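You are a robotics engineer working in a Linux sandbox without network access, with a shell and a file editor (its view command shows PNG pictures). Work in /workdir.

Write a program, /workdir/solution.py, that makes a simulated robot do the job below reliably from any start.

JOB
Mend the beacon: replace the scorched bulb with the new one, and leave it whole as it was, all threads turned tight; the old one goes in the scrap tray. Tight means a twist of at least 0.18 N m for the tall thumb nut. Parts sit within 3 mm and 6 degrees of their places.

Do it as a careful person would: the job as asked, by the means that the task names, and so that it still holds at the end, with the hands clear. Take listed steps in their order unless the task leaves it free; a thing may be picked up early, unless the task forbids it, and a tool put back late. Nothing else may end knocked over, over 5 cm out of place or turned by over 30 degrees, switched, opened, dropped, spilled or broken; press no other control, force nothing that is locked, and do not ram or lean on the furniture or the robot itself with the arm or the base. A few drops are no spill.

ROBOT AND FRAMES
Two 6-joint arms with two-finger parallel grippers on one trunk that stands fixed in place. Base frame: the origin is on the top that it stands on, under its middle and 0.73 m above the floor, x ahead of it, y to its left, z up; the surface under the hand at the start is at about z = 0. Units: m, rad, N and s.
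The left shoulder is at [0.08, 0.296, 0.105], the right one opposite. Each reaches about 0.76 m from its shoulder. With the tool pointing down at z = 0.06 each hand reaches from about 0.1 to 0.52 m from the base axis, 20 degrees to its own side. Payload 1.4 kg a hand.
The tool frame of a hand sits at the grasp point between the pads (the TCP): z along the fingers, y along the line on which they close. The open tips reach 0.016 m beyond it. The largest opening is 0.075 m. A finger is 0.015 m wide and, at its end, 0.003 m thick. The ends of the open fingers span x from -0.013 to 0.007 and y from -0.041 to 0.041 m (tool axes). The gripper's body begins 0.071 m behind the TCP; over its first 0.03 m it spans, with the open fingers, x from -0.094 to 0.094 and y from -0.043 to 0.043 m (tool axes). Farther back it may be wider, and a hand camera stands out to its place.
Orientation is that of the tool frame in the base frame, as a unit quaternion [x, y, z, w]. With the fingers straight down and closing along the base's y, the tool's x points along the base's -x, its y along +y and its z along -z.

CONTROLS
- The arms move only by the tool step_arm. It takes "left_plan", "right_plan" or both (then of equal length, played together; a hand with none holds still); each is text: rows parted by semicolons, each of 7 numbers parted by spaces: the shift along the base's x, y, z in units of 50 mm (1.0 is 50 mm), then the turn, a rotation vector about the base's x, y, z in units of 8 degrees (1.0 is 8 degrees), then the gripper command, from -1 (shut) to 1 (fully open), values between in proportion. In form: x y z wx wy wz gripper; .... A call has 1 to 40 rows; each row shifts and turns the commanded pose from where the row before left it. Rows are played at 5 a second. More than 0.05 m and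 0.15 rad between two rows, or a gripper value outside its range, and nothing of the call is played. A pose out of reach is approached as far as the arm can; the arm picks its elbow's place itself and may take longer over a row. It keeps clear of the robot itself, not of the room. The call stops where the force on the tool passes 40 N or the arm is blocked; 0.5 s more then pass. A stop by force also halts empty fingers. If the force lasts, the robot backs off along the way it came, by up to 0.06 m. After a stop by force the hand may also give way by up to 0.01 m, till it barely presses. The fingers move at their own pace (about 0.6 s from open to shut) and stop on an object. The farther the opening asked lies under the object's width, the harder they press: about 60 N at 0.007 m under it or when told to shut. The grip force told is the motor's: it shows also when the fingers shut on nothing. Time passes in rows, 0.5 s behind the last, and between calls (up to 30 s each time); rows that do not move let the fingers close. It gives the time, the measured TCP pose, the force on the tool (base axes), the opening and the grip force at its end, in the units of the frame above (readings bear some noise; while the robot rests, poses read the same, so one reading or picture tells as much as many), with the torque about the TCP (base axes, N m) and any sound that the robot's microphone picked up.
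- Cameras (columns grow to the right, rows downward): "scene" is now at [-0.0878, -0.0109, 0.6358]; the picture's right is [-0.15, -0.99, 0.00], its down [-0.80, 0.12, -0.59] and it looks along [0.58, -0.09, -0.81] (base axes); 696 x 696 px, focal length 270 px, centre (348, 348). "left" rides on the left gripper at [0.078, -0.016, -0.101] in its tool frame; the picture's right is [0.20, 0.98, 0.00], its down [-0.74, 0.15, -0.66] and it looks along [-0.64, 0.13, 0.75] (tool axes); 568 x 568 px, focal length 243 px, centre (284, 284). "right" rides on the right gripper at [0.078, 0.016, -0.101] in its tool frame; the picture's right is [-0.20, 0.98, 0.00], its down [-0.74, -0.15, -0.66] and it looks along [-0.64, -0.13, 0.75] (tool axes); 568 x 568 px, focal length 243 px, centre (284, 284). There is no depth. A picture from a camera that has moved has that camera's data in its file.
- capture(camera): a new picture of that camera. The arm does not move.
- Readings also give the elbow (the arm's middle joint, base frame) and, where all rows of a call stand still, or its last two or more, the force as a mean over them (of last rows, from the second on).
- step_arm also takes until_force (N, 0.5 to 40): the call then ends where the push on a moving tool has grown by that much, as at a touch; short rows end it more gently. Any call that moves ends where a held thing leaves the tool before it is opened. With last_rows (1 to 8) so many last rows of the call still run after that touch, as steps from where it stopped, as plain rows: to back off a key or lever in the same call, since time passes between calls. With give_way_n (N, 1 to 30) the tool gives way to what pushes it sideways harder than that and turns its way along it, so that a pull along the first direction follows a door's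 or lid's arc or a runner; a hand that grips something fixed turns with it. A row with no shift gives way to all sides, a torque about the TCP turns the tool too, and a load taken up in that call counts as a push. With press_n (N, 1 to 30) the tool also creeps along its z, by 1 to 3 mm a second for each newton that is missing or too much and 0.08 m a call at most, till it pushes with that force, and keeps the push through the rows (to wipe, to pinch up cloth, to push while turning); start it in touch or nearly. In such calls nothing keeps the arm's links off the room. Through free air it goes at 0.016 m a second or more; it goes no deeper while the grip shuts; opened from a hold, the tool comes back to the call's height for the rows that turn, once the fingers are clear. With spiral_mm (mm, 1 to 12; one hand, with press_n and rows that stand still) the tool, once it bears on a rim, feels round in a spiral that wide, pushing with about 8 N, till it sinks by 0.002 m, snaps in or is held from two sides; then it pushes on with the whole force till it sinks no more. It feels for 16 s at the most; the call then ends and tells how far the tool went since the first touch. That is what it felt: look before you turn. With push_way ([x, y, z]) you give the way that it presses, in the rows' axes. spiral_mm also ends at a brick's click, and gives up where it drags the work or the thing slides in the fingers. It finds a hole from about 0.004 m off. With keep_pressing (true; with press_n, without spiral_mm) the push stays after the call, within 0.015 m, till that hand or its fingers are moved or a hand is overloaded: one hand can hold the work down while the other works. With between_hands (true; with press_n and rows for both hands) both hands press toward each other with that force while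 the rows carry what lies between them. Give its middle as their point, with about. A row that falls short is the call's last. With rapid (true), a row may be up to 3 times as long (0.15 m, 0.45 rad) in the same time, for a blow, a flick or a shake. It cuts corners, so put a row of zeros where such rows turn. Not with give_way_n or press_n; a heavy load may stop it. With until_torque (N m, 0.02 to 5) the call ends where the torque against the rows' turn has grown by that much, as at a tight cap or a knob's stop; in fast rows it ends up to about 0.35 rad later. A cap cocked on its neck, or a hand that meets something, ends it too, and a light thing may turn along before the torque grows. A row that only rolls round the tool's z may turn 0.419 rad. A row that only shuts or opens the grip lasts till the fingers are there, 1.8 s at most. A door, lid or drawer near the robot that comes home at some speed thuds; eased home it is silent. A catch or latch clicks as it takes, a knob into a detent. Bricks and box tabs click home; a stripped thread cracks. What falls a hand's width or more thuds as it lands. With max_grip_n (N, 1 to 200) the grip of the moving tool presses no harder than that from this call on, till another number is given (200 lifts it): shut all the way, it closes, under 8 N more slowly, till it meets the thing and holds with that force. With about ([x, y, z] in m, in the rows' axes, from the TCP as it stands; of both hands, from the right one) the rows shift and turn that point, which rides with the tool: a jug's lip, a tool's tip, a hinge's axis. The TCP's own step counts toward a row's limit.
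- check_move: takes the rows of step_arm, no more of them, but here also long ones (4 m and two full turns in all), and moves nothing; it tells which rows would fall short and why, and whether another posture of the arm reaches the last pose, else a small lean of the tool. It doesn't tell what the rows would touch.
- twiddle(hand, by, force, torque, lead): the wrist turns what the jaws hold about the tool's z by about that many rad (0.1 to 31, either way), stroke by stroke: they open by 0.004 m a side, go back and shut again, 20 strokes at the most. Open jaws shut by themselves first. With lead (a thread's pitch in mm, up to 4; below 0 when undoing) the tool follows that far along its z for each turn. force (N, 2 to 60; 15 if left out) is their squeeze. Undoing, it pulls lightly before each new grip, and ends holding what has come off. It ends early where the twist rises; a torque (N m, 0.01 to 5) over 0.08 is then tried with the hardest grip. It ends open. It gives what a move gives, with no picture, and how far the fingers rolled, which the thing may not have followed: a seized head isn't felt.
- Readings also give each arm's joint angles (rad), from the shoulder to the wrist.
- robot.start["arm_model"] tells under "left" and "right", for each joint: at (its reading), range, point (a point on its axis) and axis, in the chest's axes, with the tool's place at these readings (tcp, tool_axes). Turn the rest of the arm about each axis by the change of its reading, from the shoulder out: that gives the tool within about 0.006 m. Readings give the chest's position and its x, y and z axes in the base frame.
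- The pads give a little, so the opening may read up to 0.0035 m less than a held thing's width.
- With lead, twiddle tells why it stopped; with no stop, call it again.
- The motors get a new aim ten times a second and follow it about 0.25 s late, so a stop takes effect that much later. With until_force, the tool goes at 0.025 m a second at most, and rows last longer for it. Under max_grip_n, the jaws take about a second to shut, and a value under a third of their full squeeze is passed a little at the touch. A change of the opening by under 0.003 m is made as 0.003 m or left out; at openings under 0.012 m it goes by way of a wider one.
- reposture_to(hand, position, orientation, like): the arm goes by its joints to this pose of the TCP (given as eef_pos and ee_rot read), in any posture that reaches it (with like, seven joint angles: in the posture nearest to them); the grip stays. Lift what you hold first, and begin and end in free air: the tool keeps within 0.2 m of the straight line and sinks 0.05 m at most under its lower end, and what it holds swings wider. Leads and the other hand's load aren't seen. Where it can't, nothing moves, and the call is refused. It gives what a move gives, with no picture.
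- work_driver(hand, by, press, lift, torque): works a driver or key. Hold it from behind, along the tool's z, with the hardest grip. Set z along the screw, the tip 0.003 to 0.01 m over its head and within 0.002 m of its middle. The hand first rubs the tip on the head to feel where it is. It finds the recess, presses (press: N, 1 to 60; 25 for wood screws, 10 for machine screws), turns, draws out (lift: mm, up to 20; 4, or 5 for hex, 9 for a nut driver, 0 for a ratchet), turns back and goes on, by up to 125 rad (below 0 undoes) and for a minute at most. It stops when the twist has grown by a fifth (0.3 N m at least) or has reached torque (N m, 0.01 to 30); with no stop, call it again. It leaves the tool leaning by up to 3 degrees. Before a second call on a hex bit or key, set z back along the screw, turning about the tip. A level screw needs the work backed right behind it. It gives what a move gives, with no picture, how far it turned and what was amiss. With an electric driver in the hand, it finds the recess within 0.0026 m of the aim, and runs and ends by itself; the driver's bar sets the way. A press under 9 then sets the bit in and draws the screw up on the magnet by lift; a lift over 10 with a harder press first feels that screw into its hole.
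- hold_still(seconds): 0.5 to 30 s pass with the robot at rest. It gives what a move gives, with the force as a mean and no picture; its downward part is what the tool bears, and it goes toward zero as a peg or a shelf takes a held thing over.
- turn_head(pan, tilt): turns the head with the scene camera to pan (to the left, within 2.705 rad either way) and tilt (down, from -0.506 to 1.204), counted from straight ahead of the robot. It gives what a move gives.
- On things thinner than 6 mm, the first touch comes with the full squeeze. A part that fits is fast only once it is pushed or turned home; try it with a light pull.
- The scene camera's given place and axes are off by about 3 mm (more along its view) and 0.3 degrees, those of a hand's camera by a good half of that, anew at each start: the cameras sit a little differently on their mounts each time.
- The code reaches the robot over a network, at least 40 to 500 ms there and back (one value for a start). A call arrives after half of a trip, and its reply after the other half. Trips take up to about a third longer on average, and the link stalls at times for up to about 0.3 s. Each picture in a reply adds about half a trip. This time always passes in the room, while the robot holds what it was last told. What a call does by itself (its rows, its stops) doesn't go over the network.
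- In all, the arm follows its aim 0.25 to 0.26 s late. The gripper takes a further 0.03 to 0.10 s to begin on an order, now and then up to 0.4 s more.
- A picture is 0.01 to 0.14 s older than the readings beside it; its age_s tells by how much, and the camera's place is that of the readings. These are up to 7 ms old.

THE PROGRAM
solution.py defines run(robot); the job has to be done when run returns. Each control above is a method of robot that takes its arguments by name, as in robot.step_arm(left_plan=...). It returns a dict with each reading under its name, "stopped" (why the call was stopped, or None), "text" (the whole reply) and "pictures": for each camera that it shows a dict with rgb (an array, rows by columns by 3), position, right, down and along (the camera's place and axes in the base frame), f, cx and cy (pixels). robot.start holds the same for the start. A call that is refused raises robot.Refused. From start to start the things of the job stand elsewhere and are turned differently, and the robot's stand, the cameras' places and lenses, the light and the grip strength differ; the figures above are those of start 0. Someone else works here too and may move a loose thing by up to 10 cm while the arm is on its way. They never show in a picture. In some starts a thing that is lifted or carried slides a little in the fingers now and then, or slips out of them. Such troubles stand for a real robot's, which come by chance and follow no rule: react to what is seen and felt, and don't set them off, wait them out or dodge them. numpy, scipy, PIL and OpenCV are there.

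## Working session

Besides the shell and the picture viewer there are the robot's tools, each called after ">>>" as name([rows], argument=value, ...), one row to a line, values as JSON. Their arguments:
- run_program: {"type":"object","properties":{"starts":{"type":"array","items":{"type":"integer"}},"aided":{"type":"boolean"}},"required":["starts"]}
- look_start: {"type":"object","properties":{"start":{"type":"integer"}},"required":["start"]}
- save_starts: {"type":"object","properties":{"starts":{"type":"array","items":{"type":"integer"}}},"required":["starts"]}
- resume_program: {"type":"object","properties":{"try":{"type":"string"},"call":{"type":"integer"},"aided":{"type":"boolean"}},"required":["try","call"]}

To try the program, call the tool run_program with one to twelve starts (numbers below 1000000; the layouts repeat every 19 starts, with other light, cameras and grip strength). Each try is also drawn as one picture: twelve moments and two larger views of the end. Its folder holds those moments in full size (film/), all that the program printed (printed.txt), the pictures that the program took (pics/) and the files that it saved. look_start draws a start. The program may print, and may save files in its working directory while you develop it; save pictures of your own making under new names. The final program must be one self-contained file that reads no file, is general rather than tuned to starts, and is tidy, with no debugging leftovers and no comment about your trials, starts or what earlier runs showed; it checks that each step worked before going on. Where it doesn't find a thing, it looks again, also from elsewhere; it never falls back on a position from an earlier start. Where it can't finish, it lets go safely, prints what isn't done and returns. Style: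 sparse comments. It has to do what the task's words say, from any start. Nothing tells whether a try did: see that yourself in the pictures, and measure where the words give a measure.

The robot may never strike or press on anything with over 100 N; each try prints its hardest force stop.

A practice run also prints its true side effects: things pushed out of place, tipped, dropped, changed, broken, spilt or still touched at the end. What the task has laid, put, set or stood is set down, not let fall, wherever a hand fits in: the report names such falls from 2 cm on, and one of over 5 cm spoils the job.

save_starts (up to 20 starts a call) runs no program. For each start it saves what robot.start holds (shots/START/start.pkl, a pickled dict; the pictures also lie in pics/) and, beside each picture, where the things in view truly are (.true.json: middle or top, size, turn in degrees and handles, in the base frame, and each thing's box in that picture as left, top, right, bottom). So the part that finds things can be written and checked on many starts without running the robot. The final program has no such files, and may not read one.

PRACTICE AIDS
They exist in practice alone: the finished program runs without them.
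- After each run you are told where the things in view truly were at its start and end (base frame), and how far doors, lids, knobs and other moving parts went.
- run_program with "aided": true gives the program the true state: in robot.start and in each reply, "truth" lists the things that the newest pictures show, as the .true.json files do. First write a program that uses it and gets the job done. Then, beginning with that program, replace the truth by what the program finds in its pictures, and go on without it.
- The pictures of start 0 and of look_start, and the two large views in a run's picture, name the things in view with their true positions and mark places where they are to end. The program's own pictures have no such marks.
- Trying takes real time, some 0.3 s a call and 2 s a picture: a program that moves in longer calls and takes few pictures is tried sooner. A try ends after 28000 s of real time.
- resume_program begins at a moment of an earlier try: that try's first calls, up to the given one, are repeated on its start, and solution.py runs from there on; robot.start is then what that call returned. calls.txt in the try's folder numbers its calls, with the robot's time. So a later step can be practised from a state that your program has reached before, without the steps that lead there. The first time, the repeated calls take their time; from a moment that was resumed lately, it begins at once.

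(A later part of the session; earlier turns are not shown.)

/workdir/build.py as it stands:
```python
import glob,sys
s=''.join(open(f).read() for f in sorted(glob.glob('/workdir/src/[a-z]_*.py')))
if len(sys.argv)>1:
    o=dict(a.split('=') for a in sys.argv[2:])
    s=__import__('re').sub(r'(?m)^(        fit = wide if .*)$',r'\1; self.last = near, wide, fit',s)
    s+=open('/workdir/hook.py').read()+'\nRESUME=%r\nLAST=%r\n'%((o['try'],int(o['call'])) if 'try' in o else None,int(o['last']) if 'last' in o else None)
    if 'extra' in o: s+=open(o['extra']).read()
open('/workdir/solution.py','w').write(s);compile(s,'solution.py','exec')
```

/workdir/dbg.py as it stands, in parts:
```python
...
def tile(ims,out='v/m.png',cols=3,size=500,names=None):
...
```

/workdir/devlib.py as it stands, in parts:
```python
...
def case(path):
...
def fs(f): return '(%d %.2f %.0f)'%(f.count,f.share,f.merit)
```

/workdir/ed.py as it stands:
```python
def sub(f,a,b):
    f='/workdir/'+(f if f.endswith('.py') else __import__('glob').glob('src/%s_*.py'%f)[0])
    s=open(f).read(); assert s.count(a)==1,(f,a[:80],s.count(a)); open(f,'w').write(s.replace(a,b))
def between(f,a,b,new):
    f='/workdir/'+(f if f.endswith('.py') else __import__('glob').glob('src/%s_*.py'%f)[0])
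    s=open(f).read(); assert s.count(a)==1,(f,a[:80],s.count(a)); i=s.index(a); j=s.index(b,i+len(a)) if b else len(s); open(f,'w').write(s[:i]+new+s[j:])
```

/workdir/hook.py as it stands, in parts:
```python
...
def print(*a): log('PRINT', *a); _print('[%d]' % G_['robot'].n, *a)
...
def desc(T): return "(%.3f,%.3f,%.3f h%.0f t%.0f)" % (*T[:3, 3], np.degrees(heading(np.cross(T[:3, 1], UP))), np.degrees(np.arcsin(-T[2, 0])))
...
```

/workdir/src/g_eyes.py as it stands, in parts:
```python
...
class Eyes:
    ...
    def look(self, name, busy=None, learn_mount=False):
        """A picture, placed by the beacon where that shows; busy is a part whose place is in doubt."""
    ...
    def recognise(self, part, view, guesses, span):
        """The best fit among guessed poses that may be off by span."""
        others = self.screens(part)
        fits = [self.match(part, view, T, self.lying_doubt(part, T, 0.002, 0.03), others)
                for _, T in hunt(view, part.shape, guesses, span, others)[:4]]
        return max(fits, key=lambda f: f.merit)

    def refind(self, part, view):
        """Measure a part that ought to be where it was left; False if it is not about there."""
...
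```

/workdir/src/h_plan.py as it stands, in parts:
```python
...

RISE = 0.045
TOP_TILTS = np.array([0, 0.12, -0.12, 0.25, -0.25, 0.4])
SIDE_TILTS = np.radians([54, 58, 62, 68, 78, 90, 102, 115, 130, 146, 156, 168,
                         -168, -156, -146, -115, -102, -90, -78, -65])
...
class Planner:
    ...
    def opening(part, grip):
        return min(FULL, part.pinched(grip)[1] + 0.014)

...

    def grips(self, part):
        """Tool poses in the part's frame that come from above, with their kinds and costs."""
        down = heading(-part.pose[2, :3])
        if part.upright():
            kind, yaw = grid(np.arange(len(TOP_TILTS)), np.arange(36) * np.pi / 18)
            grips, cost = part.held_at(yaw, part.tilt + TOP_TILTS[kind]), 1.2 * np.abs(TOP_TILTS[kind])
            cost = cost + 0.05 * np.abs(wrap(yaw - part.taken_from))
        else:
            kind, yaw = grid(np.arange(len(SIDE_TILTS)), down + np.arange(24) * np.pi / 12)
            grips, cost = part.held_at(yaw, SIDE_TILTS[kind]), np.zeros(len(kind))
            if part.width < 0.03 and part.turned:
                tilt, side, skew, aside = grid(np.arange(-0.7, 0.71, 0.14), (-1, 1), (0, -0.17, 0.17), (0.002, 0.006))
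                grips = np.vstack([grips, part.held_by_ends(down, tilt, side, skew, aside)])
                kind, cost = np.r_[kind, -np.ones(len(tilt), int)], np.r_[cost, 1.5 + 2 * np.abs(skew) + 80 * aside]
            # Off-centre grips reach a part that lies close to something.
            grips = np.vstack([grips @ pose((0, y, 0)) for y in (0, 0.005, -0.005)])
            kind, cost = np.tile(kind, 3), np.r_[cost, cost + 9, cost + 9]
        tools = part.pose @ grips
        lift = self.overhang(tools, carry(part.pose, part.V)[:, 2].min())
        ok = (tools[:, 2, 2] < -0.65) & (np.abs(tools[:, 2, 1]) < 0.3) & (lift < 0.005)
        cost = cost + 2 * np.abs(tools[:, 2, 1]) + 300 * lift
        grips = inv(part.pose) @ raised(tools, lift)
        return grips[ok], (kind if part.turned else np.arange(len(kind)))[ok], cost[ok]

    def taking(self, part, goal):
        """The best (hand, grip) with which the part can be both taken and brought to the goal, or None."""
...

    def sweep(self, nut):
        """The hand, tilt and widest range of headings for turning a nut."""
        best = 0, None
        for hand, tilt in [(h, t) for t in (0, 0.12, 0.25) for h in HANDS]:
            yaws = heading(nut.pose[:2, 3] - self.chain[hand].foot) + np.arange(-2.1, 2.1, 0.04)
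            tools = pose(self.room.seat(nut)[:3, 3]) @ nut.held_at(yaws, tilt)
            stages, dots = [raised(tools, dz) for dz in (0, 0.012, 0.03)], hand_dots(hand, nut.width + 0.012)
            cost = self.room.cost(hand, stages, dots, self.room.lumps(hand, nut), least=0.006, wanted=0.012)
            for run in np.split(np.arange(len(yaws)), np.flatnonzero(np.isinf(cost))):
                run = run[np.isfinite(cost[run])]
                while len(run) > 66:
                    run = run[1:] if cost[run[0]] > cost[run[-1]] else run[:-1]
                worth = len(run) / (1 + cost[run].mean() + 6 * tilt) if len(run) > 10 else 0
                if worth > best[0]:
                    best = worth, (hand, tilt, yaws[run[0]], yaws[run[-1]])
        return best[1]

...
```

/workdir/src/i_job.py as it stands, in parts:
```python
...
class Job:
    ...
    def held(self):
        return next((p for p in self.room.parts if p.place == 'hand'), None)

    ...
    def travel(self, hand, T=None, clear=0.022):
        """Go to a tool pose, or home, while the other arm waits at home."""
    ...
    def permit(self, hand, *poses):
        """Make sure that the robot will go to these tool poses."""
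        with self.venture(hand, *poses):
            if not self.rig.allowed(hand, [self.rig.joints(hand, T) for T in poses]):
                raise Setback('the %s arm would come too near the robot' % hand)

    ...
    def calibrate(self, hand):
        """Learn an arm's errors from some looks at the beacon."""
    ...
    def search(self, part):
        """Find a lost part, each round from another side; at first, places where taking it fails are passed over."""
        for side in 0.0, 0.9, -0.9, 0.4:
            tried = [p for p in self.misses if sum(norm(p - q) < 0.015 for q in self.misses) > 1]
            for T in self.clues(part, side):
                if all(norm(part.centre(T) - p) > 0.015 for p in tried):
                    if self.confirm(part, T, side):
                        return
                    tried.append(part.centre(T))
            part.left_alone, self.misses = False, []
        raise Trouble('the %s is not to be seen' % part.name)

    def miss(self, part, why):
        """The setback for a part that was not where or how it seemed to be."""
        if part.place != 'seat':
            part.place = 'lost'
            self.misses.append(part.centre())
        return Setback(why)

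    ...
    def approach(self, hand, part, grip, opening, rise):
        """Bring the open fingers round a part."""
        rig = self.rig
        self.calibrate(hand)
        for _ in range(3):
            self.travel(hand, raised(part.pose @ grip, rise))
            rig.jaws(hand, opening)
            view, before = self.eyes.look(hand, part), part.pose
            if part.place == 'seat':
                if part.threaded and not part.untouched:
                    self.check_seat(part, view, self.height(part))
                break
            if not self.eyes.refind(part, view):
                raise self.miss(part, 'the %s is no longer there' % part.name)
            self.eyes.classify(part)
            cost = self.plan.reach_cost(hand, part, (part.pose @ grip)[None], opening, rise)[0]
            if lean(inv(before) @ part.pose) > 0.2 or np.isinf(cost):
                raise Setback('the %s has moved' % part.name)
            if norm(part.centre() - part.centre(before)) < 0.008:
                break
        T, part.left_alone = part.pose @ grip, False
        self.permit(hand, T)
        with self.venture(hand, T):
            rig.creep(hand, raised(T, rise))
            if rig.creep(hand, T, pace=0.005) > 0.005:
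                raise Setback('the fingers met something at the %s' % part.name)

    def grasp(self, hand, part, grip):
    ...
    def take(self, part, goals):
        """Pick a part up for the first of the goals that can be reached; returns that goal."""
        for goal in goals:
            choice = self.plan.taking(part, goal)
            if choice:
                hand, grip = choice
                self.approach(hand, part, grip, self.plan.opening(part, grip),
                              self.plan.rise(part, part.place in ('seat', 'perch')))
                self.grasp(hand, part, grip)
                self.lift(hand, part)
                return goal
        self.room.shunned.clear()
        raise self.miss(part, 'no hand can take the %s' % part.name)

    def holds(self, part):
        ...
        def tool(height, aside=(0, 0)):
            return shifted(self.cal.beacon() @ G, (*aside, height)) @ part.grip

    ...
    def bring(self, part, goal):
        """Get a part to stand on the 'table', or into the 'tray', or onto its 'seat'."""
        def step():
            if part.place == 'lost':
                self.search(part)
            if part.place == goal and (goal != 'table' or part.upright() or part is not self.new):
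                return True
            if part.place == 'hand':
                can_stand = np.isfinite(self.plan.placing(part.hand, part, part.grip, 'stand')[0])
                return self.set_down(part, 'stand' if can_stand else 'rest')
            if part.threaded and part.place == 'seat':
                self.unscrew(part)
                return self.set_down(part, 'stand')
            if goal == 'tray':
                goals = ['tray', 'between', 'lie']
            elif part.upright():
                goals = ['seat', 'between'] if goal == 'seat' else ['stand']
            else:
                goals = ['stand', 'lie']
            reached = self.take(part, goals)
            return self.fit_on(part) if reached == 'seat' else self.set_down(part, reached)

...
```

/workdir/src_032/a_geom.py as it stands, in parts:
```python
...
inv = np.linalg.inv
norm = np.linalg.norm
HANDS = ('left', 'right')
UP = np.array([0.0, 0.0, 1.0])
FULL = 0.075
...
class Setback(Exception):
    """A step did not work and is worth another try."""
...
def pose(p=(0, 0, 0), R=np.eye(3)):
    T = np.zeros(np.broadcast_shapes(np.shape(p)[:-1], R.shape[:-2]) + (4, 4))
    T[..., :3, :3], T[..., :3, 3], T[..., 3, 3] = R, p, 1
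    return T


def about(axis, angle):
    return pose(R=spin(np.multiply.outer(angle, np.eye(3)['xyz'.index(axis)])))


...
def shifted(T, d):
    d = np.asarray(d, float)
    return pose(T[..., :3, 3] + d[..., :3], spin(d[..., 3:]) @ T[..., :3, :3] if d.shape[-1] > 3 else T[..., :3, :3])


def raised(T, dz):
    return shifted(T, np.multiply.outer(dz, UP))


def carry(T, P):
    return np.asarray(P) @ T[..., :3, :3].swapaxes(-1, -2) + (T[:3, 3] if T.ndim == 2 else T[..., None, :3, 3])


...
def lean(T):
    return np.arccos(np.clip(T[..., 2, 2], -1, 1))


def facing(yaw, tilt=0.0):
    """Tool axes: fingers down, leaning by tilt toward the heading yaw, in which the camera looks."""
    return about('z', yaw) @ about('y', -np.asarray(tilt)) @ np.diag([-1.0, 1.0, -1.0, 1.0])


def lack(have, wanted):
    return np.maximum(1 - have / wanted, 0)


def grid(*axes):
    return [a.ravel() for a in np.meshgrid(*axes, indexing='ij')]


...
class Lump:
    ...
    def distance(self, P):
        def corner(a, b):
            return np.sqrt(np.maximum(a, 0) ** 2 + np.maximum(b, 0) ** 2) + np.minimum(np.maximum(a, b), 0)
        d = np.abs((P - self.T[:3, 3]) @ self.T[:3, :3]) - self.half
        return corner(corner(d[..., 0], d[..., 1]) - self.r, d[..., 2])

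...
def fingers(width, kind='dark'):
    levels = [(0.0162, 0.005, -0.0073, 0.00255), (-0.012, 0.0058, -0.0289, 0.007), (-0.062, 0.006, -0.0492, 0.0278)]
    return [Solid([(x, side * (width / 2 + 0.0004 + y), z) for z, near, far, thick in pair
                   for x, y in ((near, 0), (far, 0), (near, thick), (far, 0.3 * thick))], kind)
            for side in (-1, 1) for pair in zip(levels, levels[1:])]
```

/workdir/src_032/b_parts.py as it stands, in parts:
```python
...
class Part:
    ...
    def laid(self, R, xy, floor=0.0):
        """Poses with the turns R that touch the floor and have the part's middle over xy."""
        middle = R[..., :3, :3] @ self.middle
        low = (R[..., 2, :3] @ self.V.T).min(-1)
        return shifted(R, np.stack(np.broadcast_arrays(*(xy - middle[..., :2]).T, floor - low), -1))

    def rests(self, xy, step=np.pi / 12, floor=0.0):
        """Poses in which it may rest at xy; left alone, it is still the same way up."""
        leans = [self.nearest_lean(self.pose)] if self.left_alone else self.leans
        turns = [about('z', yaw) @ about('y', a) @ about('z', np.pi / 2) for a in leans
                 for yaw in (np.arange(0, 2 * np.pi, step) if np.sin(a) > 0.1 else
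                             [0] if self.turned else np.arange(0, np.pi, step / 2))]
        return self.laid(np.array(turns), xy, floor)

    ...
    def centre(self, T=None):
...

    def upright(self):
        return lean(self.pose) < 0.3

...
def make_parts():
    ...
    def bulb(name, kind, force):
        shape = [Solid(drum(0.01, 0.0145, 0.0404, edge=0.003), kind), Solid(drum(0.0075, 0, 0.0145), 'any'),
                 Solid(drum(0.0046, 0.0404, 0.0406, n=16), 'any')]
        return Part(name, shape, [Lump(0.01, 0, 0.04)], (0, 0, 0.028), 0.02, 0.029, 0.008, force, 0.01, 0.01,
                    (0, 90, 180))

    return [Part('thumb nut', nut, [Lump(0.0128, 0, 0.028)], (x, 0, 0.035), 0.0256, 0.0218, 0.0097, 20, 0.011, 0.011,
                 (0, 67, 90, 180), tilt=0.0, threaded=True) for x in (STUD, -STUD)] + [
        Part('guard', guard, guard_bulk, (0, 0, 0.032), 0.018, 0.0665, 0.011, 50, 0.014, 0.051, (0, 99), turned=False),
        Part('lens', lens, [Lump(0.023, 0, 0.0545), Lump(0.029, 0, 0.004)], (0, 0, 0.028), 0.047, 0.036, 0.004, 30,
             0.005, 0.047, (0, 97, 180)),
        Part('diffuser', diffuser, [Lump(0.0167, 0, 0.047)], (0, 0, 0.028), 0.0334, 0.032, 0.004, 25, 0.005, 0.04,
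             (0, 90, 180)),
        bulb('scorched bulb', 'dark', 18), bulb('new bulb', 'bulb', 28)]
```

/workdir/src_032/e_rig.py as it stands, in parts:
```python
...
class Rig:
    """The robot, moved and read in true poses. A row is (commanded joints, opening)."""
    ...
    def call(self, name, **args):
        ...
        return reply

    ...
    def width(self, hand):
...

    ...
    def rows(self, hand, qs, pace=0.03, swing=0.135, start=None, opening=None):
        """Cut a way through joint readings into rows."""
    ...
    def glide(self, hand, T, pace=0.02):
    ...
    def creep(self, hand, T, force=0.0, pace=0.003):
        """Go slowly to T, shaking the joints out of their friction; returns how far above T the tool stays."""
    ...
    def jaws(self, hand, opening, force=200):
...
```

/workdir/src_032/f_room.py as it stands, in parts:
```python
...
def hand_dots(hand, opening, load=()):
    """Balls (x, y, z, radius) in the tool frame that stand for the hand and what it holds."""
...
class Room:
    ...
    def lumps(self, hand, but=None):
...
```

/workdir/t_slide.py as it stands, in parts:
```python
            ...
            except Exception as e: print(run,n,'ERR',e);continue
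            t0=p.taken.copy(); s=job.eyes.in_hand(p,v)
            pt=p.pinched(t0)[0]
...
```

```bash
cd /workdir; sed -i 's/t0=p.taken.copy()/p.taken=p.grip if p.taken is None else p.taken; t0=p.taken.copy()/' t_slide.py; OMP_NUM_THREADS=1 timeout 550 python t_slide.py
```

```text
021_start2 28 new bulb False shift(tool) [1.26 0.08 0.4 ] turn [ 0.21 -0.36 -0.52] tipdepth 4.0
021_start2 256 lens False shift(tool) [-1.11 -0.25  0.09] turn [ 0.12  0.41 -0.03] tipdepth 11.4
022_start5 84 thumb nut True shift(tool) [-1.96 -0.05 -1.88] turn [-0.07  2.24 -0.01] tipdepth 7.3
022_start8 137 guard False shift(tool) [ 1.27 -0.06 -1.27] turn [0.34 0.01 0.06] tipdepth 6.0
023_start20 59 new bulb True shift(tool) [2.85 0.14 1.99] turn [ 0.28 -2.19 -0.65] tipdepth 2.9
023_start20 352 thumb nut True shift(tool) [-0.15  0.15  4.91] turn [-0.03 -1.67 -0.03] tipdepth 1.6
023_start28 213 diffuser False shift(tool) [-0.84 -0.04  0.77] turn [ 0.14  0.18 -0.03] tipdepth 8.6
023_start35 286 guard True shift(tool) [-1.87  0.11 -1.88] turn [-0.06  1.32 -0.02] tipdepth 7.3
023_start35 386 thumb nut True shift(tool) [-1.34 -0.19  1.06] turn [ 0.1  -4.44 -0.17] tipdepth 7.1
024_start25 31 new bulb True shift(tool) [0.4  0.15 1.8 ] turn [ 3.66  0.04 -4.47] tipdepth 3.4
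024_start25 297 guard True shift(tool) [-0.27 -0.04 -1.19] turn [-0.65 -2.3  -1.76] tipdepth 4.9
024_start28 38 new bulb False shift(tool) [-0.11 -0.15 -0.13] turn [ 0.03  0.03 -0.05] tipdepth 4.2
024_start38 262 guard True shift(tool) [-0.78  0.07 -0.84] turn [0.81 0.56 2.5 ] tipdepth 7.0
024_start49 266 guard True shift(tool) [ 0.55  0.06 -2.17] turn [-1.52  0.72 -5.45] tipdepth 7.6
024_start50 188 scorched bulb True shift(tool) [-0.57 -0.05 -1.01] turn [ 0.1  -2.96  0.03] tipdepth 9.5
025_start43 63 new bulb True shift(tool) [ 1.47 -0.04 -2.9 ] turn [0.01 1.72 0.96] tipdepth 8.0
025_start43 143 thumb nut True shift(tool) [-2.71  0.15 -0.36] turn [ 0.09  1.48 -0.02] tipdepth 6.1
025_start43 376 guard True shift(tool) [ 0.29  0.21 -1.37] turn [-1.99  0.51 -5.9 ] tipdepth 6.7
025_start54 114 thumb nut True shift(tool) [-2.57  0.04 -0.53] turn [ 0.03  1.84 -0.02] tipdepth 6.3
025_start55 187 guard True shift(tool) [ 0.19  0.61 -2.26] turn [-0.04 -1.45  0.14] tipdepth 6.2
025_start55 207 lens True shift(tool) [ 3.45 -0.18 -3.79] turn [-0.53 -5.23  0.11] tipdepth 14.2
025_start58 191 diffuser True shift(tool) [-4.01 -0.26  0.29] turn [ 0.03 -3.12 -0.  ] tipdepth 9.7
025_start58 259 scorched bulb True shift(tool) [ 0.34 -0.43 -1.86] turn [ 0.07 -2.34  0.02] tipdepth 5.6
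025_start60 77 new bulb True shift(tool) [3.3  0.07 1.95] turn [-0.27 -1.34  0.65] tipdepth 1.2
025_start60 173 lens True shift(tool) [ 1.19 -0.01  7.66] turn [-0.55  0.14  0.14] tipdepth 4.4
025_start60 330 lens True shift(tool) [10.18  0.43 14.74] turn [  0.08 -11.29  -0.01] tipdepth -2.1
025_start60 376 guard True shift(tool) [ 1.03 -0.04 -1.18] turn [ 1.72 -0.04  5.67] tipdepth 6.8
025_start62 105 new bulb True shift(tool) [ 0.5   0.18 -0.77] turn [0.01 4.74 0.27] tipdepth 4.9
025_start62 242 diffuser True shift(tool) [ 9.47 -0.44 15.94] turn [ 0.3  -6.88 -0.03] tipdepth -3.7
025_start63 41 new bulb True shift(tool) [-2.96 -0.04 -2.1 ] turn [  0.23 -12.01  -2.78] tipdepth 8.9
025_start64 50 new bulb True shift(tool) [ 4.09  0.07 -1.84] turn [ 0.04 -0.13  0.21] tipdepth 5.3
025_start65 86 new bulb True shift(tool) [ 4.08 -0.05 -0.41] turn [ 0.03 -8.56 -0.07] tipdepth 3.9
025_start71 636 scorched bulb True shift(tool) [-1.65  0.04 -0.82] turn [ 0.07 -3.13 -0.01] tipdepth 8.5
025_start71 686 diffuser True shift(tool) [ 0.75  0.27 13.71] turn [ 0.23 -2.25 -0.04] tipdepth -2.1
025_start71 848 guard True shift(tool) [3.39 0.39 3.69] turn [ 5.74 -4.15 -1.58] tipdepth -1.9
025_start71 881 guard True shift(tool) [ 5.52 -0.25  5.48] turn [ -1.66 -14.3   -1.01] tipdepth -1.7
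026_start73 300 guard True shift(tool) [ 1.1   0.07 -0.86] turn [ 0.86 -0.03  1.96] tipdepth 6.0
026_start74 96 new bulb True shift(tool) [ 1.2  -0.39  1.87] turn [-0.55 -1.33  1.31] tipdepth 3.7
026_start74 177 guard True shift(tool) [-0.44  0.18 -0.45] turn [ 0.55 -1.39  1.77] tipdepth 5.1
026_start80 311 guard True shift(tool) [-1.28  0.31 -1.78] turn [-1.46  0.64 -4.8 ] tipdepth 8.1
026_start81 173 scorched bulb True shift(tool) [-0.81 -0.01 -0.82] turn [ 0.06 -2.78  0.02] tipdepth 9.3
026_start81 289 guard True shift(tool) [ 0.23 -0.07 -0.56] turn [-2.68  0.45 -9.21] tipdepth 6.9
026_start82 188 scorched bulb True shift(tool) [ 0.77  0.2  -2.32] turn [ 0.18 -3.45 -0.02] tipdepth 9.8
026_start82 288 guard True shift(tool) [ 0.32  0.07 -0.68] turn [-1.31  0.3  -4.23] tipdepth 6.7
029_start84 85 new bulb True shift(tool) [-1.47 -0.24  3.27] turn [ 0.57  9.56 -1.33] tipdepth 0.8
029_start84 149 thumb nut True shift(tool) [-1.94  0.09 -0.91] turn [-0.01 -0.44  0.  ] tipdepth 8.0
029_start85 114 guard True shift(tool) [ 1.59 -0.08 -0.72] turn [ 0.29 -0.11  0.09] tipdepth 5.8
029_start85 262 guard True shift(tool) [ 2.82 -0.31 -1.66] turn [ 1.6  -0.02  5.38] tipdepth 6.0
029_start87 264 guard True shift(tool) [ 2.06 -0.11 -2.43] turn [-1.24  0.56 -4.82] tipdepth 7.3
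029_start88 284 guard True shift(tool) [ 0.75  0.34 -1.2 ] turn [2.25 0.23 8.37] tipdepth 5.4
029_start89 130 guard True shift(tool) [ 0.28  0.22 -2.07] turn [-0.48 -0.49  0.09] tipdepth 6.4
029_start89 184 scorched bulb True shift(tool) [ 0.17  0.21 -1.84] turn [ 0.15 -3.45 -0.01] tipdepth 10.7
029_start90 288 guard True shift(tool) [-0.41 -0.07 -2.82] turn [0.83 0.28 2.9 ] tipdepth 6.7
029_start91 96 thumb nut True shift(tool) [-1.92 -0.08 -1.16] turn [-0.02  0.43  0.  ] tipdepth 8.0
029_start91 299 guard True shift(tool) [-1.56  0.11  0.76] turn [0.24 0.   2.9 ] tipdepth 4.0
```

```bash
cd /workdir; cat > t_pics.py <<'E'
import cv2,sys,glob
from dbg import tile
run=sys.argv[1]; ims=[];nm=[]
for n in sys.argv[2:]:
    f=glob.glob('runs/%s/pics/%03d_*.png'%(run,int(n)))[0]; im=cv2.imread(f)[...,::-1]
    ims.append(im if 'scene' in f else im[:400][::-1,::-1]); nm.append(f.split('/')[-1])
tile(ims,cols=3,size=480,names=nm)
E
python t_pics.py 034_start1017 337 351 356 369 380 393 397 408 417
```

```text
(no output)
```

View /workdir/v/m.png

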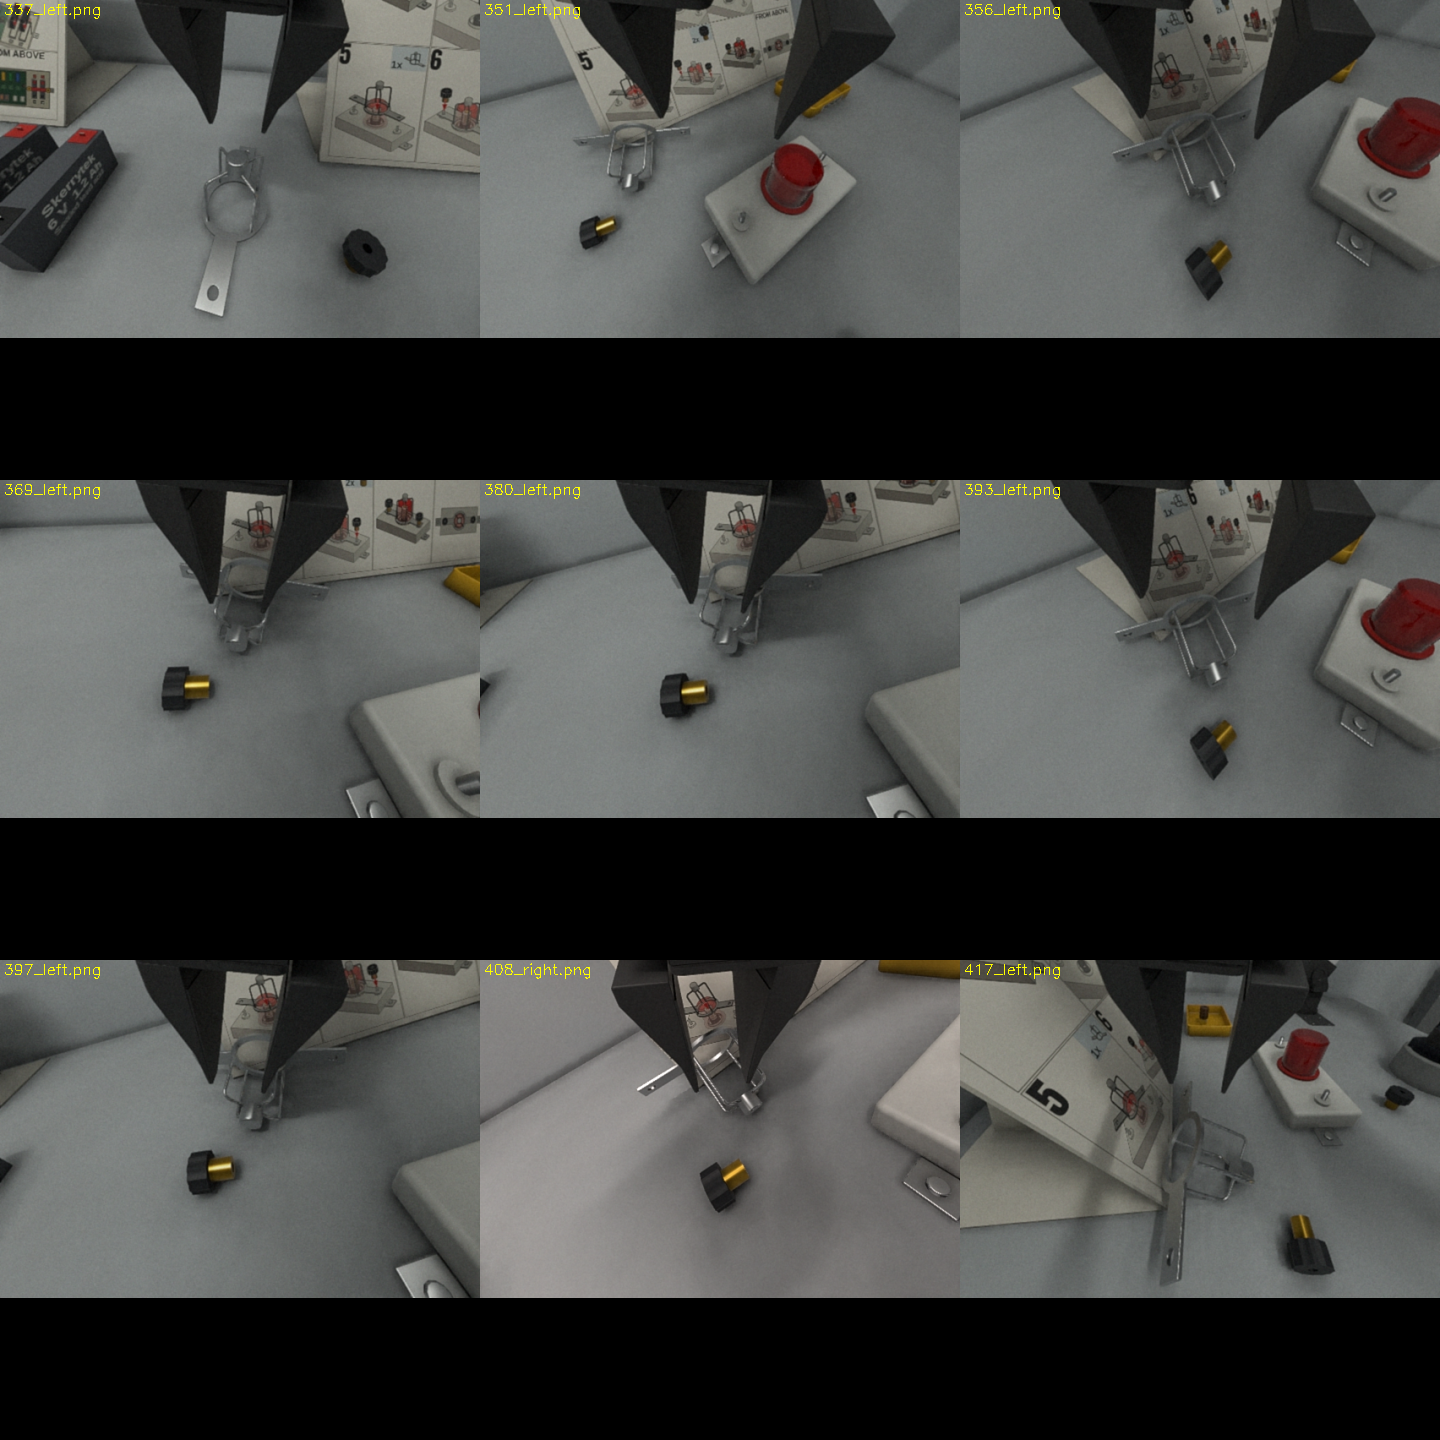

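```bash
cd /workdir; cat src/a_geom.py | sed -n 1,197p; sed -n 70,164p src/d_arm.py
```

```text
"""Mend the beacon: take it apart, swap the bulb, and build it up again."""
import contextlib
import copy

import cv2
import numpy as np
from scipy.ndimage import map_coordinates
from scipy.spatial import ConvexHull
from scipy.spatial.transform import Rotation

inv = np.linalg.inv
norm = np.linalg.norm
HANDS = ('left', 'right')
UP = np.array([0.0, 0.0, 1.0])
FULL = 0.075


class Trouble(Exception):
    """The job cannot go on."""


class Setback(Exception):
    """A step did not work and is worth another try."""


# ---------------------------------------------------------------- poses

def spin(v):
    v = np.array(v, float)
    return Rotation.from_rotvec(v.reshape(-1, 3)).as_matrix().reshape(v.shape + (3,))


def rotvec(R):
    return Rotation.from_matrix(R[..., :3, :3].reshape(-1, 3, 3)).as_rotvec().reshape(R.shape[:-2] + (3,))


def pose(p=(0, 0, 0), R=np.eye(3)):
    T = np.zeros(np.broadcast_shapes(np.shape(p)[:-1], R.shape[:-2]) + (4, 4))
    T[..., :3, :3], T[..., :3, 3], T[..., 3, 3] = R, p, 1
    return T


def about(axis, angle):
    return pose(R=spin(np.multiply.outer(angle, np.eye(3)['xyz'.index(axis)])))


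def flat(x, y, yaw=0.0, z=0.0):
    return pose((x, y, z)) @ about('z', yaw)


def exp6(x):
    return pose(x[:3], spin(x[3:]))


def log6(T):
    return np.r_[T[:3, 3], rotvec(T)]


def gap(A, B):
    """Shift and turn, in the world's axes, that lead from pose A to pose B."""
    turn = rotvec(B[..., :3, :3] @ A[..., :3, :3].swapaxes(-1, -2))
    return np.concatenate([B[..., :3, 3] - A[..., :3, 3], turn], -1)


def shifted(T, d):
    d = np.asarray(d, float)
    return pose(T[..., :3, 3] + d[..., :3], spin(d[..., 3:]) @ T[..., :3, :3] if d.shape[-1] > 3 else T[..., :3, :3])


def raised(T, dz):
    return shifted(T, np.multiply.outer(dz, UP))


def carry(T, P):
    return np.asarray(P) @ T[..., :3, :3].swapaxes(-1, -2) + (T[:3, 3] if T.ndim == 2 else T[..., None, :3, 3])


def unit(v):
    return np.asarray(v, float) / max(norm(v), 1e-12)


def square(R):
    u, _, v = np.linalg.svd(R)
    return u @ v


def heading(v):
    return np.arctan2(v[..., 1], v[..., 0])


def wrap(a, period=2 * np.pi):
    return (a + period / 2) % period - period / 2


def lean(T):
    return np.arccos(np.clip(T[..., 2, 2], -1, 1))


def facing(yaw, tilt=0.0):
    """Tool axes: fingers down, leaning by tilt toward the heading yaw, in which the camera looks."""
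    return about('z', yaw) @ about('y', -np.asarray(tilt)) @ np.diag([-1.0, 1.0, -1.0, 1.0])


def lack(have, wanted):
    return np.maximum(1 - have / wanted, 0)


def grid(*axes):
    return [a.ravel() for a in np.meshgrid(*axes, indexing='ij')]


def doubt(T, frame, errors):
    """Covariance of pose T, in its own frame, from errors of shift and turn (columns) in another frame."""
    M = inv(T) @ frame
    R = M[:3, :3]
    A = np.block([[R, np.cross(M[:3, 3], R.T).T], [np.zeros((3, 3)), R]]) @ errors
    return A @ A.T


# ---------------------------------------------------------------- shapes

class Solid:
    """A convex piece; kind says how its outline shows (None: it only hides others)."""

    def __init__(self, points, kind=None):
        self.V, self.kind = np.array(points, float), kind
        self.planes = np.unique(np.round(ConvexHull(self.V).equations, 7), axis=0)
        self.middle = (self.V.min(0) + self.V.max(0)) / 2
        self.radius = norm(self.V - self.middle, axis=1).max()

    def hides(self, eye, P, slack):
        D = P - eye
        length = norm(D, axis=1)
        near = norm(np.cross(D, self.middle - eye), axis=1) < self.radius * length
        out = np.zeros(len(P), bool)
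        if near.any():
            den = D[near] @ self.planes[:, :3].T
            t = -(self.planes[:, :3] @ eye + self.planes[:, 3]) / np.where(np.abs(den) < 1e-12, 1e-12, den)
            t0, t1 = np.where(den < 0, t, -9).max(1), np.where(den >= 0, t, 9).min(1)
            out[near] = (t0 < t1) & (t1 > 0) & (t0 < 1 - (slack / length)[near])
        return out


class Lump:
    """A box with its upright edges rounded by r: the rough bulk of a thing that the arms keep clear of."""

    def __init__(self, r, z0, z1, hx=0.0, hy=0.0, x=0.0, y=0.0):
        self.r, self.half, self.T = r, np.array([hx, hy, (z1 - z0) / 2]), pose((x, y, (z0 + z1) / 2))

    def at(self, T):
        lump = copy.copy(self)
        lump.T = T @ self.T
        return lump

    def distance(self, P):
        def corner(a, b):
            return np.sqrt(np.maximum(a, 0) ** 2 + np.maximum(b, 0) ** 2) + np.minimum(np.maximum(a, b), 0)
        d = np.abs((P - self.T[:3, 3]) @ self.T[:3, :3]) - self.half
        return corner(corner(d[..., 0], d[..., 1]) - self.r, d[..., 2])

    def dots(self):
        a, k = grid((np.arange(8) + 0.5) * np.pi / 4, (-1, 0, 1))
        way = np.c_[np.cos(a), np.sin(a), 0 * a]
        return carry(self.T, (np.sign(way) + np.outer(k, UP)) * self.half + self.r * way)


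def lathe(*rings, x=0.0, n=32):
    return np.array([(x + r * np.cos(a), r * np.sin(a), z) for r, z in rings for a in np.arange(n) * 2 * np.pi / n])


def drum(r, z0, z1, x=0.0, edge=0.0, n=32):
    arc = np.linspace(0, np.pi / 2, 4 if edge else 1)
    return lathe((r, z0), *zip(r - edge * (1 - np.cos(arc)), z1 - edge * (1 - np.sin(arc))), x=x, n=n)


def block(hx, hy, z0, z1, edge=0.0, x=0.0):
    arc = np.linspace(0, np.pi / 2, 4 if edge else 1)
    d = np.array([(np.cos(a) * np.cos(b), np.sin(a) * np.cos(b), np.sin(b)) for a in arc for b in arc])
    half = np.array([hx, hy, (z1 - z0) / 2]) - edge
    corners = [np.array([i, j, k]) * (half + edge * d) for i in (-1, 1) for j in (-1, 1) for k in (-1, 1)]
    return np.vstack(corners) + (x, 0, (z0 + z1) / 2)


def rod(a, b, r):
    a, b = np.array(a, float), np.array(b, float)
    u = unit(np.cross(b - a, (0.3, 0.5, 0.8)))
    v = np.cross(unit(b - a), u)
    return np.array([p + r * (u * np.cos(t) + v * np.sin(t)) for p in (a, b) for t in np.arange(10) * np.pi / 5])


def fingers(width, kind='dark'):
    levels = [(0.0162, 0.005, -0.0073, 0.00255), (-0.012, 0.0058, -0.0289, 0.007), (-0.062, 0.006, -0.0492, 0.0278)]
    return [Solid([(x, side * (width / 2 + 0.0004 + y), z) for z, near, far, thick in pair
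                   for x, y in ((near, 0), (far, 0), (near, thick), (far, 0.3 * thick))], kind)
            for side in (-1, 1) for pair in zip(levels, levels[1:])]


class Calibration:
    """Kalman filter over the beacon's place, each arm's joint offsets, sag and footing, and the cameras' mounts."""
    FIRST = {'left': 3, 'right': 25, 'scene': 47}

    def __init__(self, start):
        self.chain = {h: Chain(start, h) for h in HANDS}
        arm = np.r_[np.radians([0.7, 0.7, 0.7, 3.0, 2.0, 3.0]), 0.0006, 0.0006, 0.003, 0.0025,
                    [0.0012] * 3, [0.002] * 3, [0.0035] * 3, 0.007, 0.009, 0.004]
        root = np.diag(np.r_[0.02, 0.02, 0.15, arm, arm, [0.003] * 3, [0.005] * 3])
        self.x = np.zeros(len(root))
        for i in (self.FIRST[h] for h in HANDS):
            # What a wrist offset adds to the reach is made up for at the foot.
            root[i + 16, i + 3] = 0.25 * root[i + 3, i + 3]
            self.x[i + 6:i + 10] = 0.0007, 0.0001, 0.005, 0.002
        self.P = root @ root.T

    def beacon(self, x=None):
        return flat(*(self.x if x is None else x)[:3])

    def bend(self, hand, q, x=None):
        a = (self.x if x is None else x)[self.FIRST[hand]:]
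        return a[:6] + np.r_[0, a[6:10], 0] * self.chain[hand].load(q)

    def mount(self, hand, x=None):
        a = (self.x if x is None else x)[self.FIRST[hand]:]
        return MOUNT[hand] @ exp6(a[10:16])

    def footing(self, hand, x=None):
        a, foot = (self.x if x is None else x)[self.FIRST[hand]:], pose((*self.chain[hand].foot, 0))
        return foot @ exp6(a[16:22]) @ inv(foot)

    def arm(self, hand, q, x=None):
        """True tool pose and joint points at the joint readings q."""
        (T, _, points), F = self.chain[hand].forward(q + self.bend(hand, q, x)), self.footing(hand, x)
        return F @ T, carry(F, points)

    def tool(self, hand, q, x=None):
        return self.arm(hand, q, x)[0]

    def joints(self, hand, T, near=None):
        """Joint readings at which the tool truly is at T."""
        q = self.chain[hand].solve(inv(self.footing(hand)) @ T, None if near is None else near + self.bend(hand, near))
        return q - self.bend(hand, q - self.x[self.FIRST[hand]:][:6])

    def camera(self, view, x=None):
        x = self.x if x is None else x
        if view.name == 'scene':
            return view.given @ exp6(x[self.FIRST['scene']:])
        return self.tool(view.name, view.q, x) @ self.mount(view.name, x)

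    def expect(self, seen):
        """Jacobian of the pose seen(x), as a small move in its own frame, with respect to the state."""
        back = inv(seen(self.x))
        return np.array([log6(back @ seen(self.x + d)) / 1e-5 for d in 1e-5 * np.eye(len(self.x))]).T

    def learn(self, G, S, fit):
        PG = self.P @ G.T
        self.x = self.x + PG @ np.linalg.solve(S, fit.off)
        self.P = self.P - PG @ fit.info @ inv(np.eye(6) + S @ fit.info) @ PG.T
        self.P = (self.P + self.P.T) / 2

    def see_fingers(self, view, width):
        own, view.own = view.own, []
        G = self.expect(lambda x: inv(self.mount(view.name, x)))
        S = G @ self.P @ G.T + spread(1e-4, 1e-4, 1e-4, 5e-4, 5e-4, 5e-4)
        fit = Fit([view], fingers(width), view.T @ inv(self.mount(view.name)), S, reaches=(7, 5, 3, 2, 2))
        view.own = own
        if fit.count > 90:
            self.learn(G, S, fit)
        return fit

    def see_beacon(self, view, shape, others=()):
        """Fit the beacon in a view; a good fit teaches the filter and sets the view's pose."""
        B, before = self.beacon(), view.T
        view.T = self.camera(view)
        G = self.expect(lambda x: inv(self.camera(view, x)) @ self.beacon(x))
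        S = G @ self.P @ G.T + spread(2e-4, 2e-4, 2e-4, 1e-3, 1e-3, 1e-3)
        if view.name != 'scene':
            T, J, _ = self.chain[view.name].forward(view.q)
            S = S + doubt(B, pose(T[:3, 3]), J * PLAY)
        pixels = np.sqrt(np.trace(S[:3, :3])) * view.f / norm(view.T[:3, 3] - B[:3, 3])
        start = swing(view, shape, B, min(44, 2 * int(1.5 * pixels + 4)))
        fit = Fit([view], shape, B, S, others, start, (6, 5, 4, 3, 2, 2))
        if fit.share < 0.7:
            fit = max(fit, Fit([view], shape, B, S, others),
                      Fit([view], shape, B, S, others, reaches=(10, 8, 6, 4, 3, 2, 2)), key=lambda f: f.merit)
        fit.ok = fit.count > 45 and fit.share > 0.5 and fit.off @ np.linalg.solve(S, fit.off) < 80
        if fit.ok:
            seen = inv(view.T) @ fit.T
            self.learn(G, S, fit)
            before = self.beacon() @ inv(seen)
        view.T = before
        return fit
```

```bash
cd /workdir; cp -r src src_034; cat > e4.py <<'E'
from ed import *
sub('b','''        turns = [about('z', yaw) @ about('y', a) @ about('z', np.pi / 2) for a in leans
''','''        turns = [about('z', yaw) @ about('y', a) @ about('z', np.pi / 2 if a < 2 else 0) for a in leans
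''')
sub('b','''0.014, 0.051, (0, 99), turned=False),''','''0.014, 0.051, (0, 99, 133),
             turned=False),''')
sub('h','''RISE = 0.045
''','''RISE = 0.045
DRAWN_BACK = pose((0, 0, -0.02))
''')
sub('h','''        grips = inv(part.pose) @ raised(tools, lift)
        return''','''        grips = inv(part.pose) @ raised(tools, lift)
        if not part.upright():
            ok &= [self.fits_round(part, grip) for grip in grips]
        return''')
sub('h','''    def grips(self, part):
''','''    def fits_round(self, part, grip):
        """Whether the open fingers get to a grip without running into the part itself."""
        dots = carry(np.array([grip, grip @ DRAWN_BACK]), hand_dots('left', self.opening(part, grip))[:, :3])
        return min(b.distance(dots).min() for b in part.bulk) > -0.002

    def grips(self, part):
''')
sub('h','''    def sweep(self, nut):
''','''    def shoving(self, part):
        """The best (hand, first tool pose, last tool pose) to push a part's top aside into the open, or None."""
        V, bulk = carry(part.pose, part.V), carry(part.pose, np.vstack([b.dots() for b in part.bulk]))
        top, best = V[V[:, 2] > V[:, 2].max() - 0.002].mean(0), (np.inf, None)
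        way, under, yaw, tilt = grid(np.arange(12) * np.pi / 6, (0.005, 0.012), np.arange(8) * np.pi / 4, (0, 0.4))
        d = np.c_[np.cos(way), np.sin(way), 0 * way]
        first = shifted(facing(yaw, tilt), top - np.outer(under, UP) - 0.025 * d) @ pose((0, 0, -0.016))
        middle, last = shifted(first, 0.035 * d), shifted(first, 0.07 * d)
        for hand in HANDS:
            dots, others = hand_dots(hand, 0.0), self.room.lumps(hand, part)
            room_left = np.min([b.distance(bulk + 0.04 * d[:, None]).min(1) for b in others], 0)
            cost = (self.room.cost(hand, [raised(first, RISE), first], dots, self.room.lumps(hand), 0.001, 0.005)
                    + self.room.cost(hand, [middle, last], dots, others) - 200 * under
                    + 12 * lack(room_left, 0.035) ** 2 + 4 * np.abs(d @ part.pose[:3, 2]))
            if cost.min() < best[0]:
                best = cost.min(), (hand, first[cost.argmin()], last[cost.argmin()])
        return best[1]

    def sweep(self, nut):
''')
sub('i','''            if not self.eyes.refind(part, view):
                raise self.miss(part, 'the %s is no longer there' % part.name)
''','''            # The fingers hide most of a lying guard, which the search has only just measured.
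            if not self.eyes.refind(part, view) and (part is not self.guard or part.upright()):
                raise self.miss(part, 'the %s is no longer there' % part.name)
''')
sub('i','''            rig.creep(hand, raised(T, rise))
            if rig.creep''','''            rig.creep(hand, raised(T, rise))
            if not part.upright():
                rig.creep(hand, T @ DRAWN_BACK, pace=0.005)
            if rig.creep''')
sub('i','''        self.room.shunned.clear()
        raise self.miss(part, 'no hand can take the %s' % part.name)
''','''        if part.place == 'table' and part.centre() in self.misses:
            self.shove(part)
        self.room.shunned.clear()
        raise self.miss(part, 'no hand can take the %s as it lies' % part.name)

    def shove(self, part):
        """Push a part out of a corner, or off its awkward side, with the shut fingers."""
        rig, choice = self.rig, self.plan.shoving(part)
        if choice:
            hand, first, last = choice
            self.calibrate(hand)
            rig.jaws(hand, 0.0)
            self.travel(hand, raised(first, RISE))
            self.eyes.look(hand, part)
            self.permit(hand, first, last)
            part.place, part.left_alone = 'lost', False
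            rig.creep(hand, first, pace=0.005)
            rig.glide(hand, last, 0.004)
''')
sub('i',"part.centre() in self.misses:","self.misses_at(part.centre()):")
sub('i','''            tried = [p for p in self.misses if sum(norm(p - q) < 0.015 for q in self.misses) > 1]
''','''            tried = [p for p in self.misses if self.misses_at(p) > 2]
''')
sub('i','''    def miss(self, part, why):
''','''    def misses_at(self, point):
        return sum(norm(point - p) < 0.015 for p in self.misses)

    def miss(self, part, why):
''')
sub('i','''            if part.place == goal and (goal != 'table' or part.upright() or part is not self.new):
''','''            if part.place == goal and (goal != 'table' or part.upright() and part.left_alone):
''')
E
python e4.py; cat > x_gdrop.py <<'E'

def setup(job):
    rng = np.random.default_rng(int(abs(job.rig.now['left_eef_pos'][1] * 1e4 + job.rig.now['right_eef_pos'][0] * 1e7)))
    st = dict(left=None, armed=False)
    lift, play = Job.lift, Rig.play
    def new_lift(self, hand, part):
        st['left'] = None
        if st['armed'] and part is job.guard:
            st['left'] = int(rng.integers(7, 22) if part.place not in ('seat', 'perch') else rng.integers(18, 34)); st['armed'] = False
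        return lift(self, hand, part)
    def new_play(self, hand, rows, *a, **k):
        if st['left'] is not None and job.held():
            if st['left'] < len(rows):
                if st['left']: play(self, hand, rows[:st['left']])
                st['left'] = None
                at = desc(self.tool(hand))
                w = self.opening[hand]
                play(self, hand, [(self.aim[hand], min(FULL, self.width(hand) + 0.004))] * 3)
                play(self, hand, [(self.aim[hand], w)] * 3)
                self.call('capture', camera='scene')
                print('INJECT drop', at, [(np.round(t['centre'], 3).tolist(), t['tilt']) for t in self.now.get('truth') or [] if t['name'] == 'wire guard'])
                raise Setback('injected')
            st['left'] -= len(rows)
        return play(self, hand, rows, *a, **k)
    Job.lift, Rig.play = new_lift, new_play
    def steps(self):
        def armed(goal):
            st['armed'] = True
            self.bring(self.guard, goal)
        yield 'find', self.survey
        yield 'bulb', lambda: self.bring(self.new, 'table')
        for n in self.nuts: yield 'nut', lambda n=n: self.bring(n, 'table')
        for k in range(2):
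            yield 'guard off', lambda: armed('table')
            yield 'guard on', lambda: armed('seat')
    Job.steps = steps
E
cat > t_107.py <<'E'
from devlib import *
for n in ('0209_beacon','0234_beacon'):
    job,a=case('runs/032_start107/cases/%s.pkl'%n)
    v=a[0]; p=job.guard
    t=time.time();f=job.eyes.recognise(p,v,list(p.rests(np.array([.403,.048]))),0.022)
    print(fs(f),f.all_round,p.centre(f.T),np.degrees(lean(f.T)),time.time()-t)
p.pose=f.T;p.place='table'
t=time.time();print(len(job.plan.grips(p)[0]),job.plan.taking(p,'stand'),job.plan.taking(p,'lie'),time.time()-t)
t=time.time();h,a,b=job.plan.shoving(p);print(h,a[:3,3],b[:3,3],p.pose[:3,2],time.time()-t)
for yaw in (0,1.5,3,4.5):
    p.pose=p.laid(about('z',yaw)@about('y',np.radians(99))@about('z',np.pi/2),np.array([.25,.2]))
    g,k,c=job.plan.grips(p); print(len(g),sorted(set(np.round(np.degrees(np.arccos(-g[:,2,2]))*np.sign(g[:,2,0])))))
    t=time.time();print([job.plan.taking(p,x) is not None for x in ('stand','lie')],time.time()-t)
E
OMP_NUM_THREADS=1 python t_107.py
```

```text
(276 0.65 123) 0.6143523390558917 [0.4  0.05 0.03] 133.89457790351327 4.107503652572632
(229 0.65 108) 0.6356323496423604 [0.4  0.05 0.03] 133.44450921448637 4.10989236831665
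4 None None 0.737309455871582
left [0.43 0.07 0.11] [0.37 0.1  0.11] [ 0.21  0.7  -0.69] 0.2148749828338623
56 [np.float64(-102.0), np.float64(-90.0), np.float64(-78.0), np.float64(-68.0), np.float64(-62.0), np.float64(-58.0), np.float64(-54.0), np.float64(65.0), np.float64(78.0), np.float64(90.0)]
[False, True] 1.6447818279266357
56 [np.float64(-102.0), np.float64(-90.0), np.float64(-78.0), np.float64(-68.0), np.float64(-62.0), np.float64(-58.0), np.float64(-54.0), np.float64(65.0), np.float64(78.0), np.float64(90.0)]
[False, True] 1.4427776336669922
56 [np.float64(-102.0), np.float64(-90.0), np.float64(-78.0), np.float64(-68.0), np.float64(-62.0), np.float64(-58.0), np.float64(-54.0), np.float64(65.0), np.float64(78.0), np.float64(90.0)]
[False, True] 1.687682867050171
56 [np.float64(-102.0), np.float64(-90.0), np.float64(-78.0), np.float64(-68.0), np.float64(-62.0), np.float64(-58.0), np.float64(-54.0), np.float64(65.0), np.float64(78.0), np.float64(90.0)]
[False, True] 2.1048717498779297
```

```bash
cd /workdir; cat > e4.py <<'E'
from ed import *
sub('i',"self.misses_at(part.centre()):","not self.room.shunned:")
sub('i','''if self.misses_at(p) > 2]''','''if sum(norm(p - q) < 0.015 for q in self.misses) > 2]''')
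sub('i','''    def misses_at(self, point):
        return sum(norm(point - p) < 0.015 for p in self.misses)

''','')
sub('h','''            ok &= [self.fits_round(part, grip) for grip in grips]
''','''            ok &= [self.fits_round(part, grip) and (part.turned or lean(part.pose) < 2) for grip in grips]
''')
E
python e4.py; OMP_NUM_THREADS=1 python t_107.py 2>&1 | head -4; python build.py dev extra=x_gdrop.py
```

```text
(276 0.65 123) 0.6143523390558917 [0.4  0.05 0.03] 133.89457790351327 4.294968366622925
(229 0.65 108) 0.6356323496423604 [0.4  0.05 0.03] 133.44450921448637 4.284282445907593
0 None None 0.7411861419677734
left [0.43 0.07 0.11] [0.37 0.1  0.11] [ 0.21  0.7  -0.69] 0.22588825225830078
```

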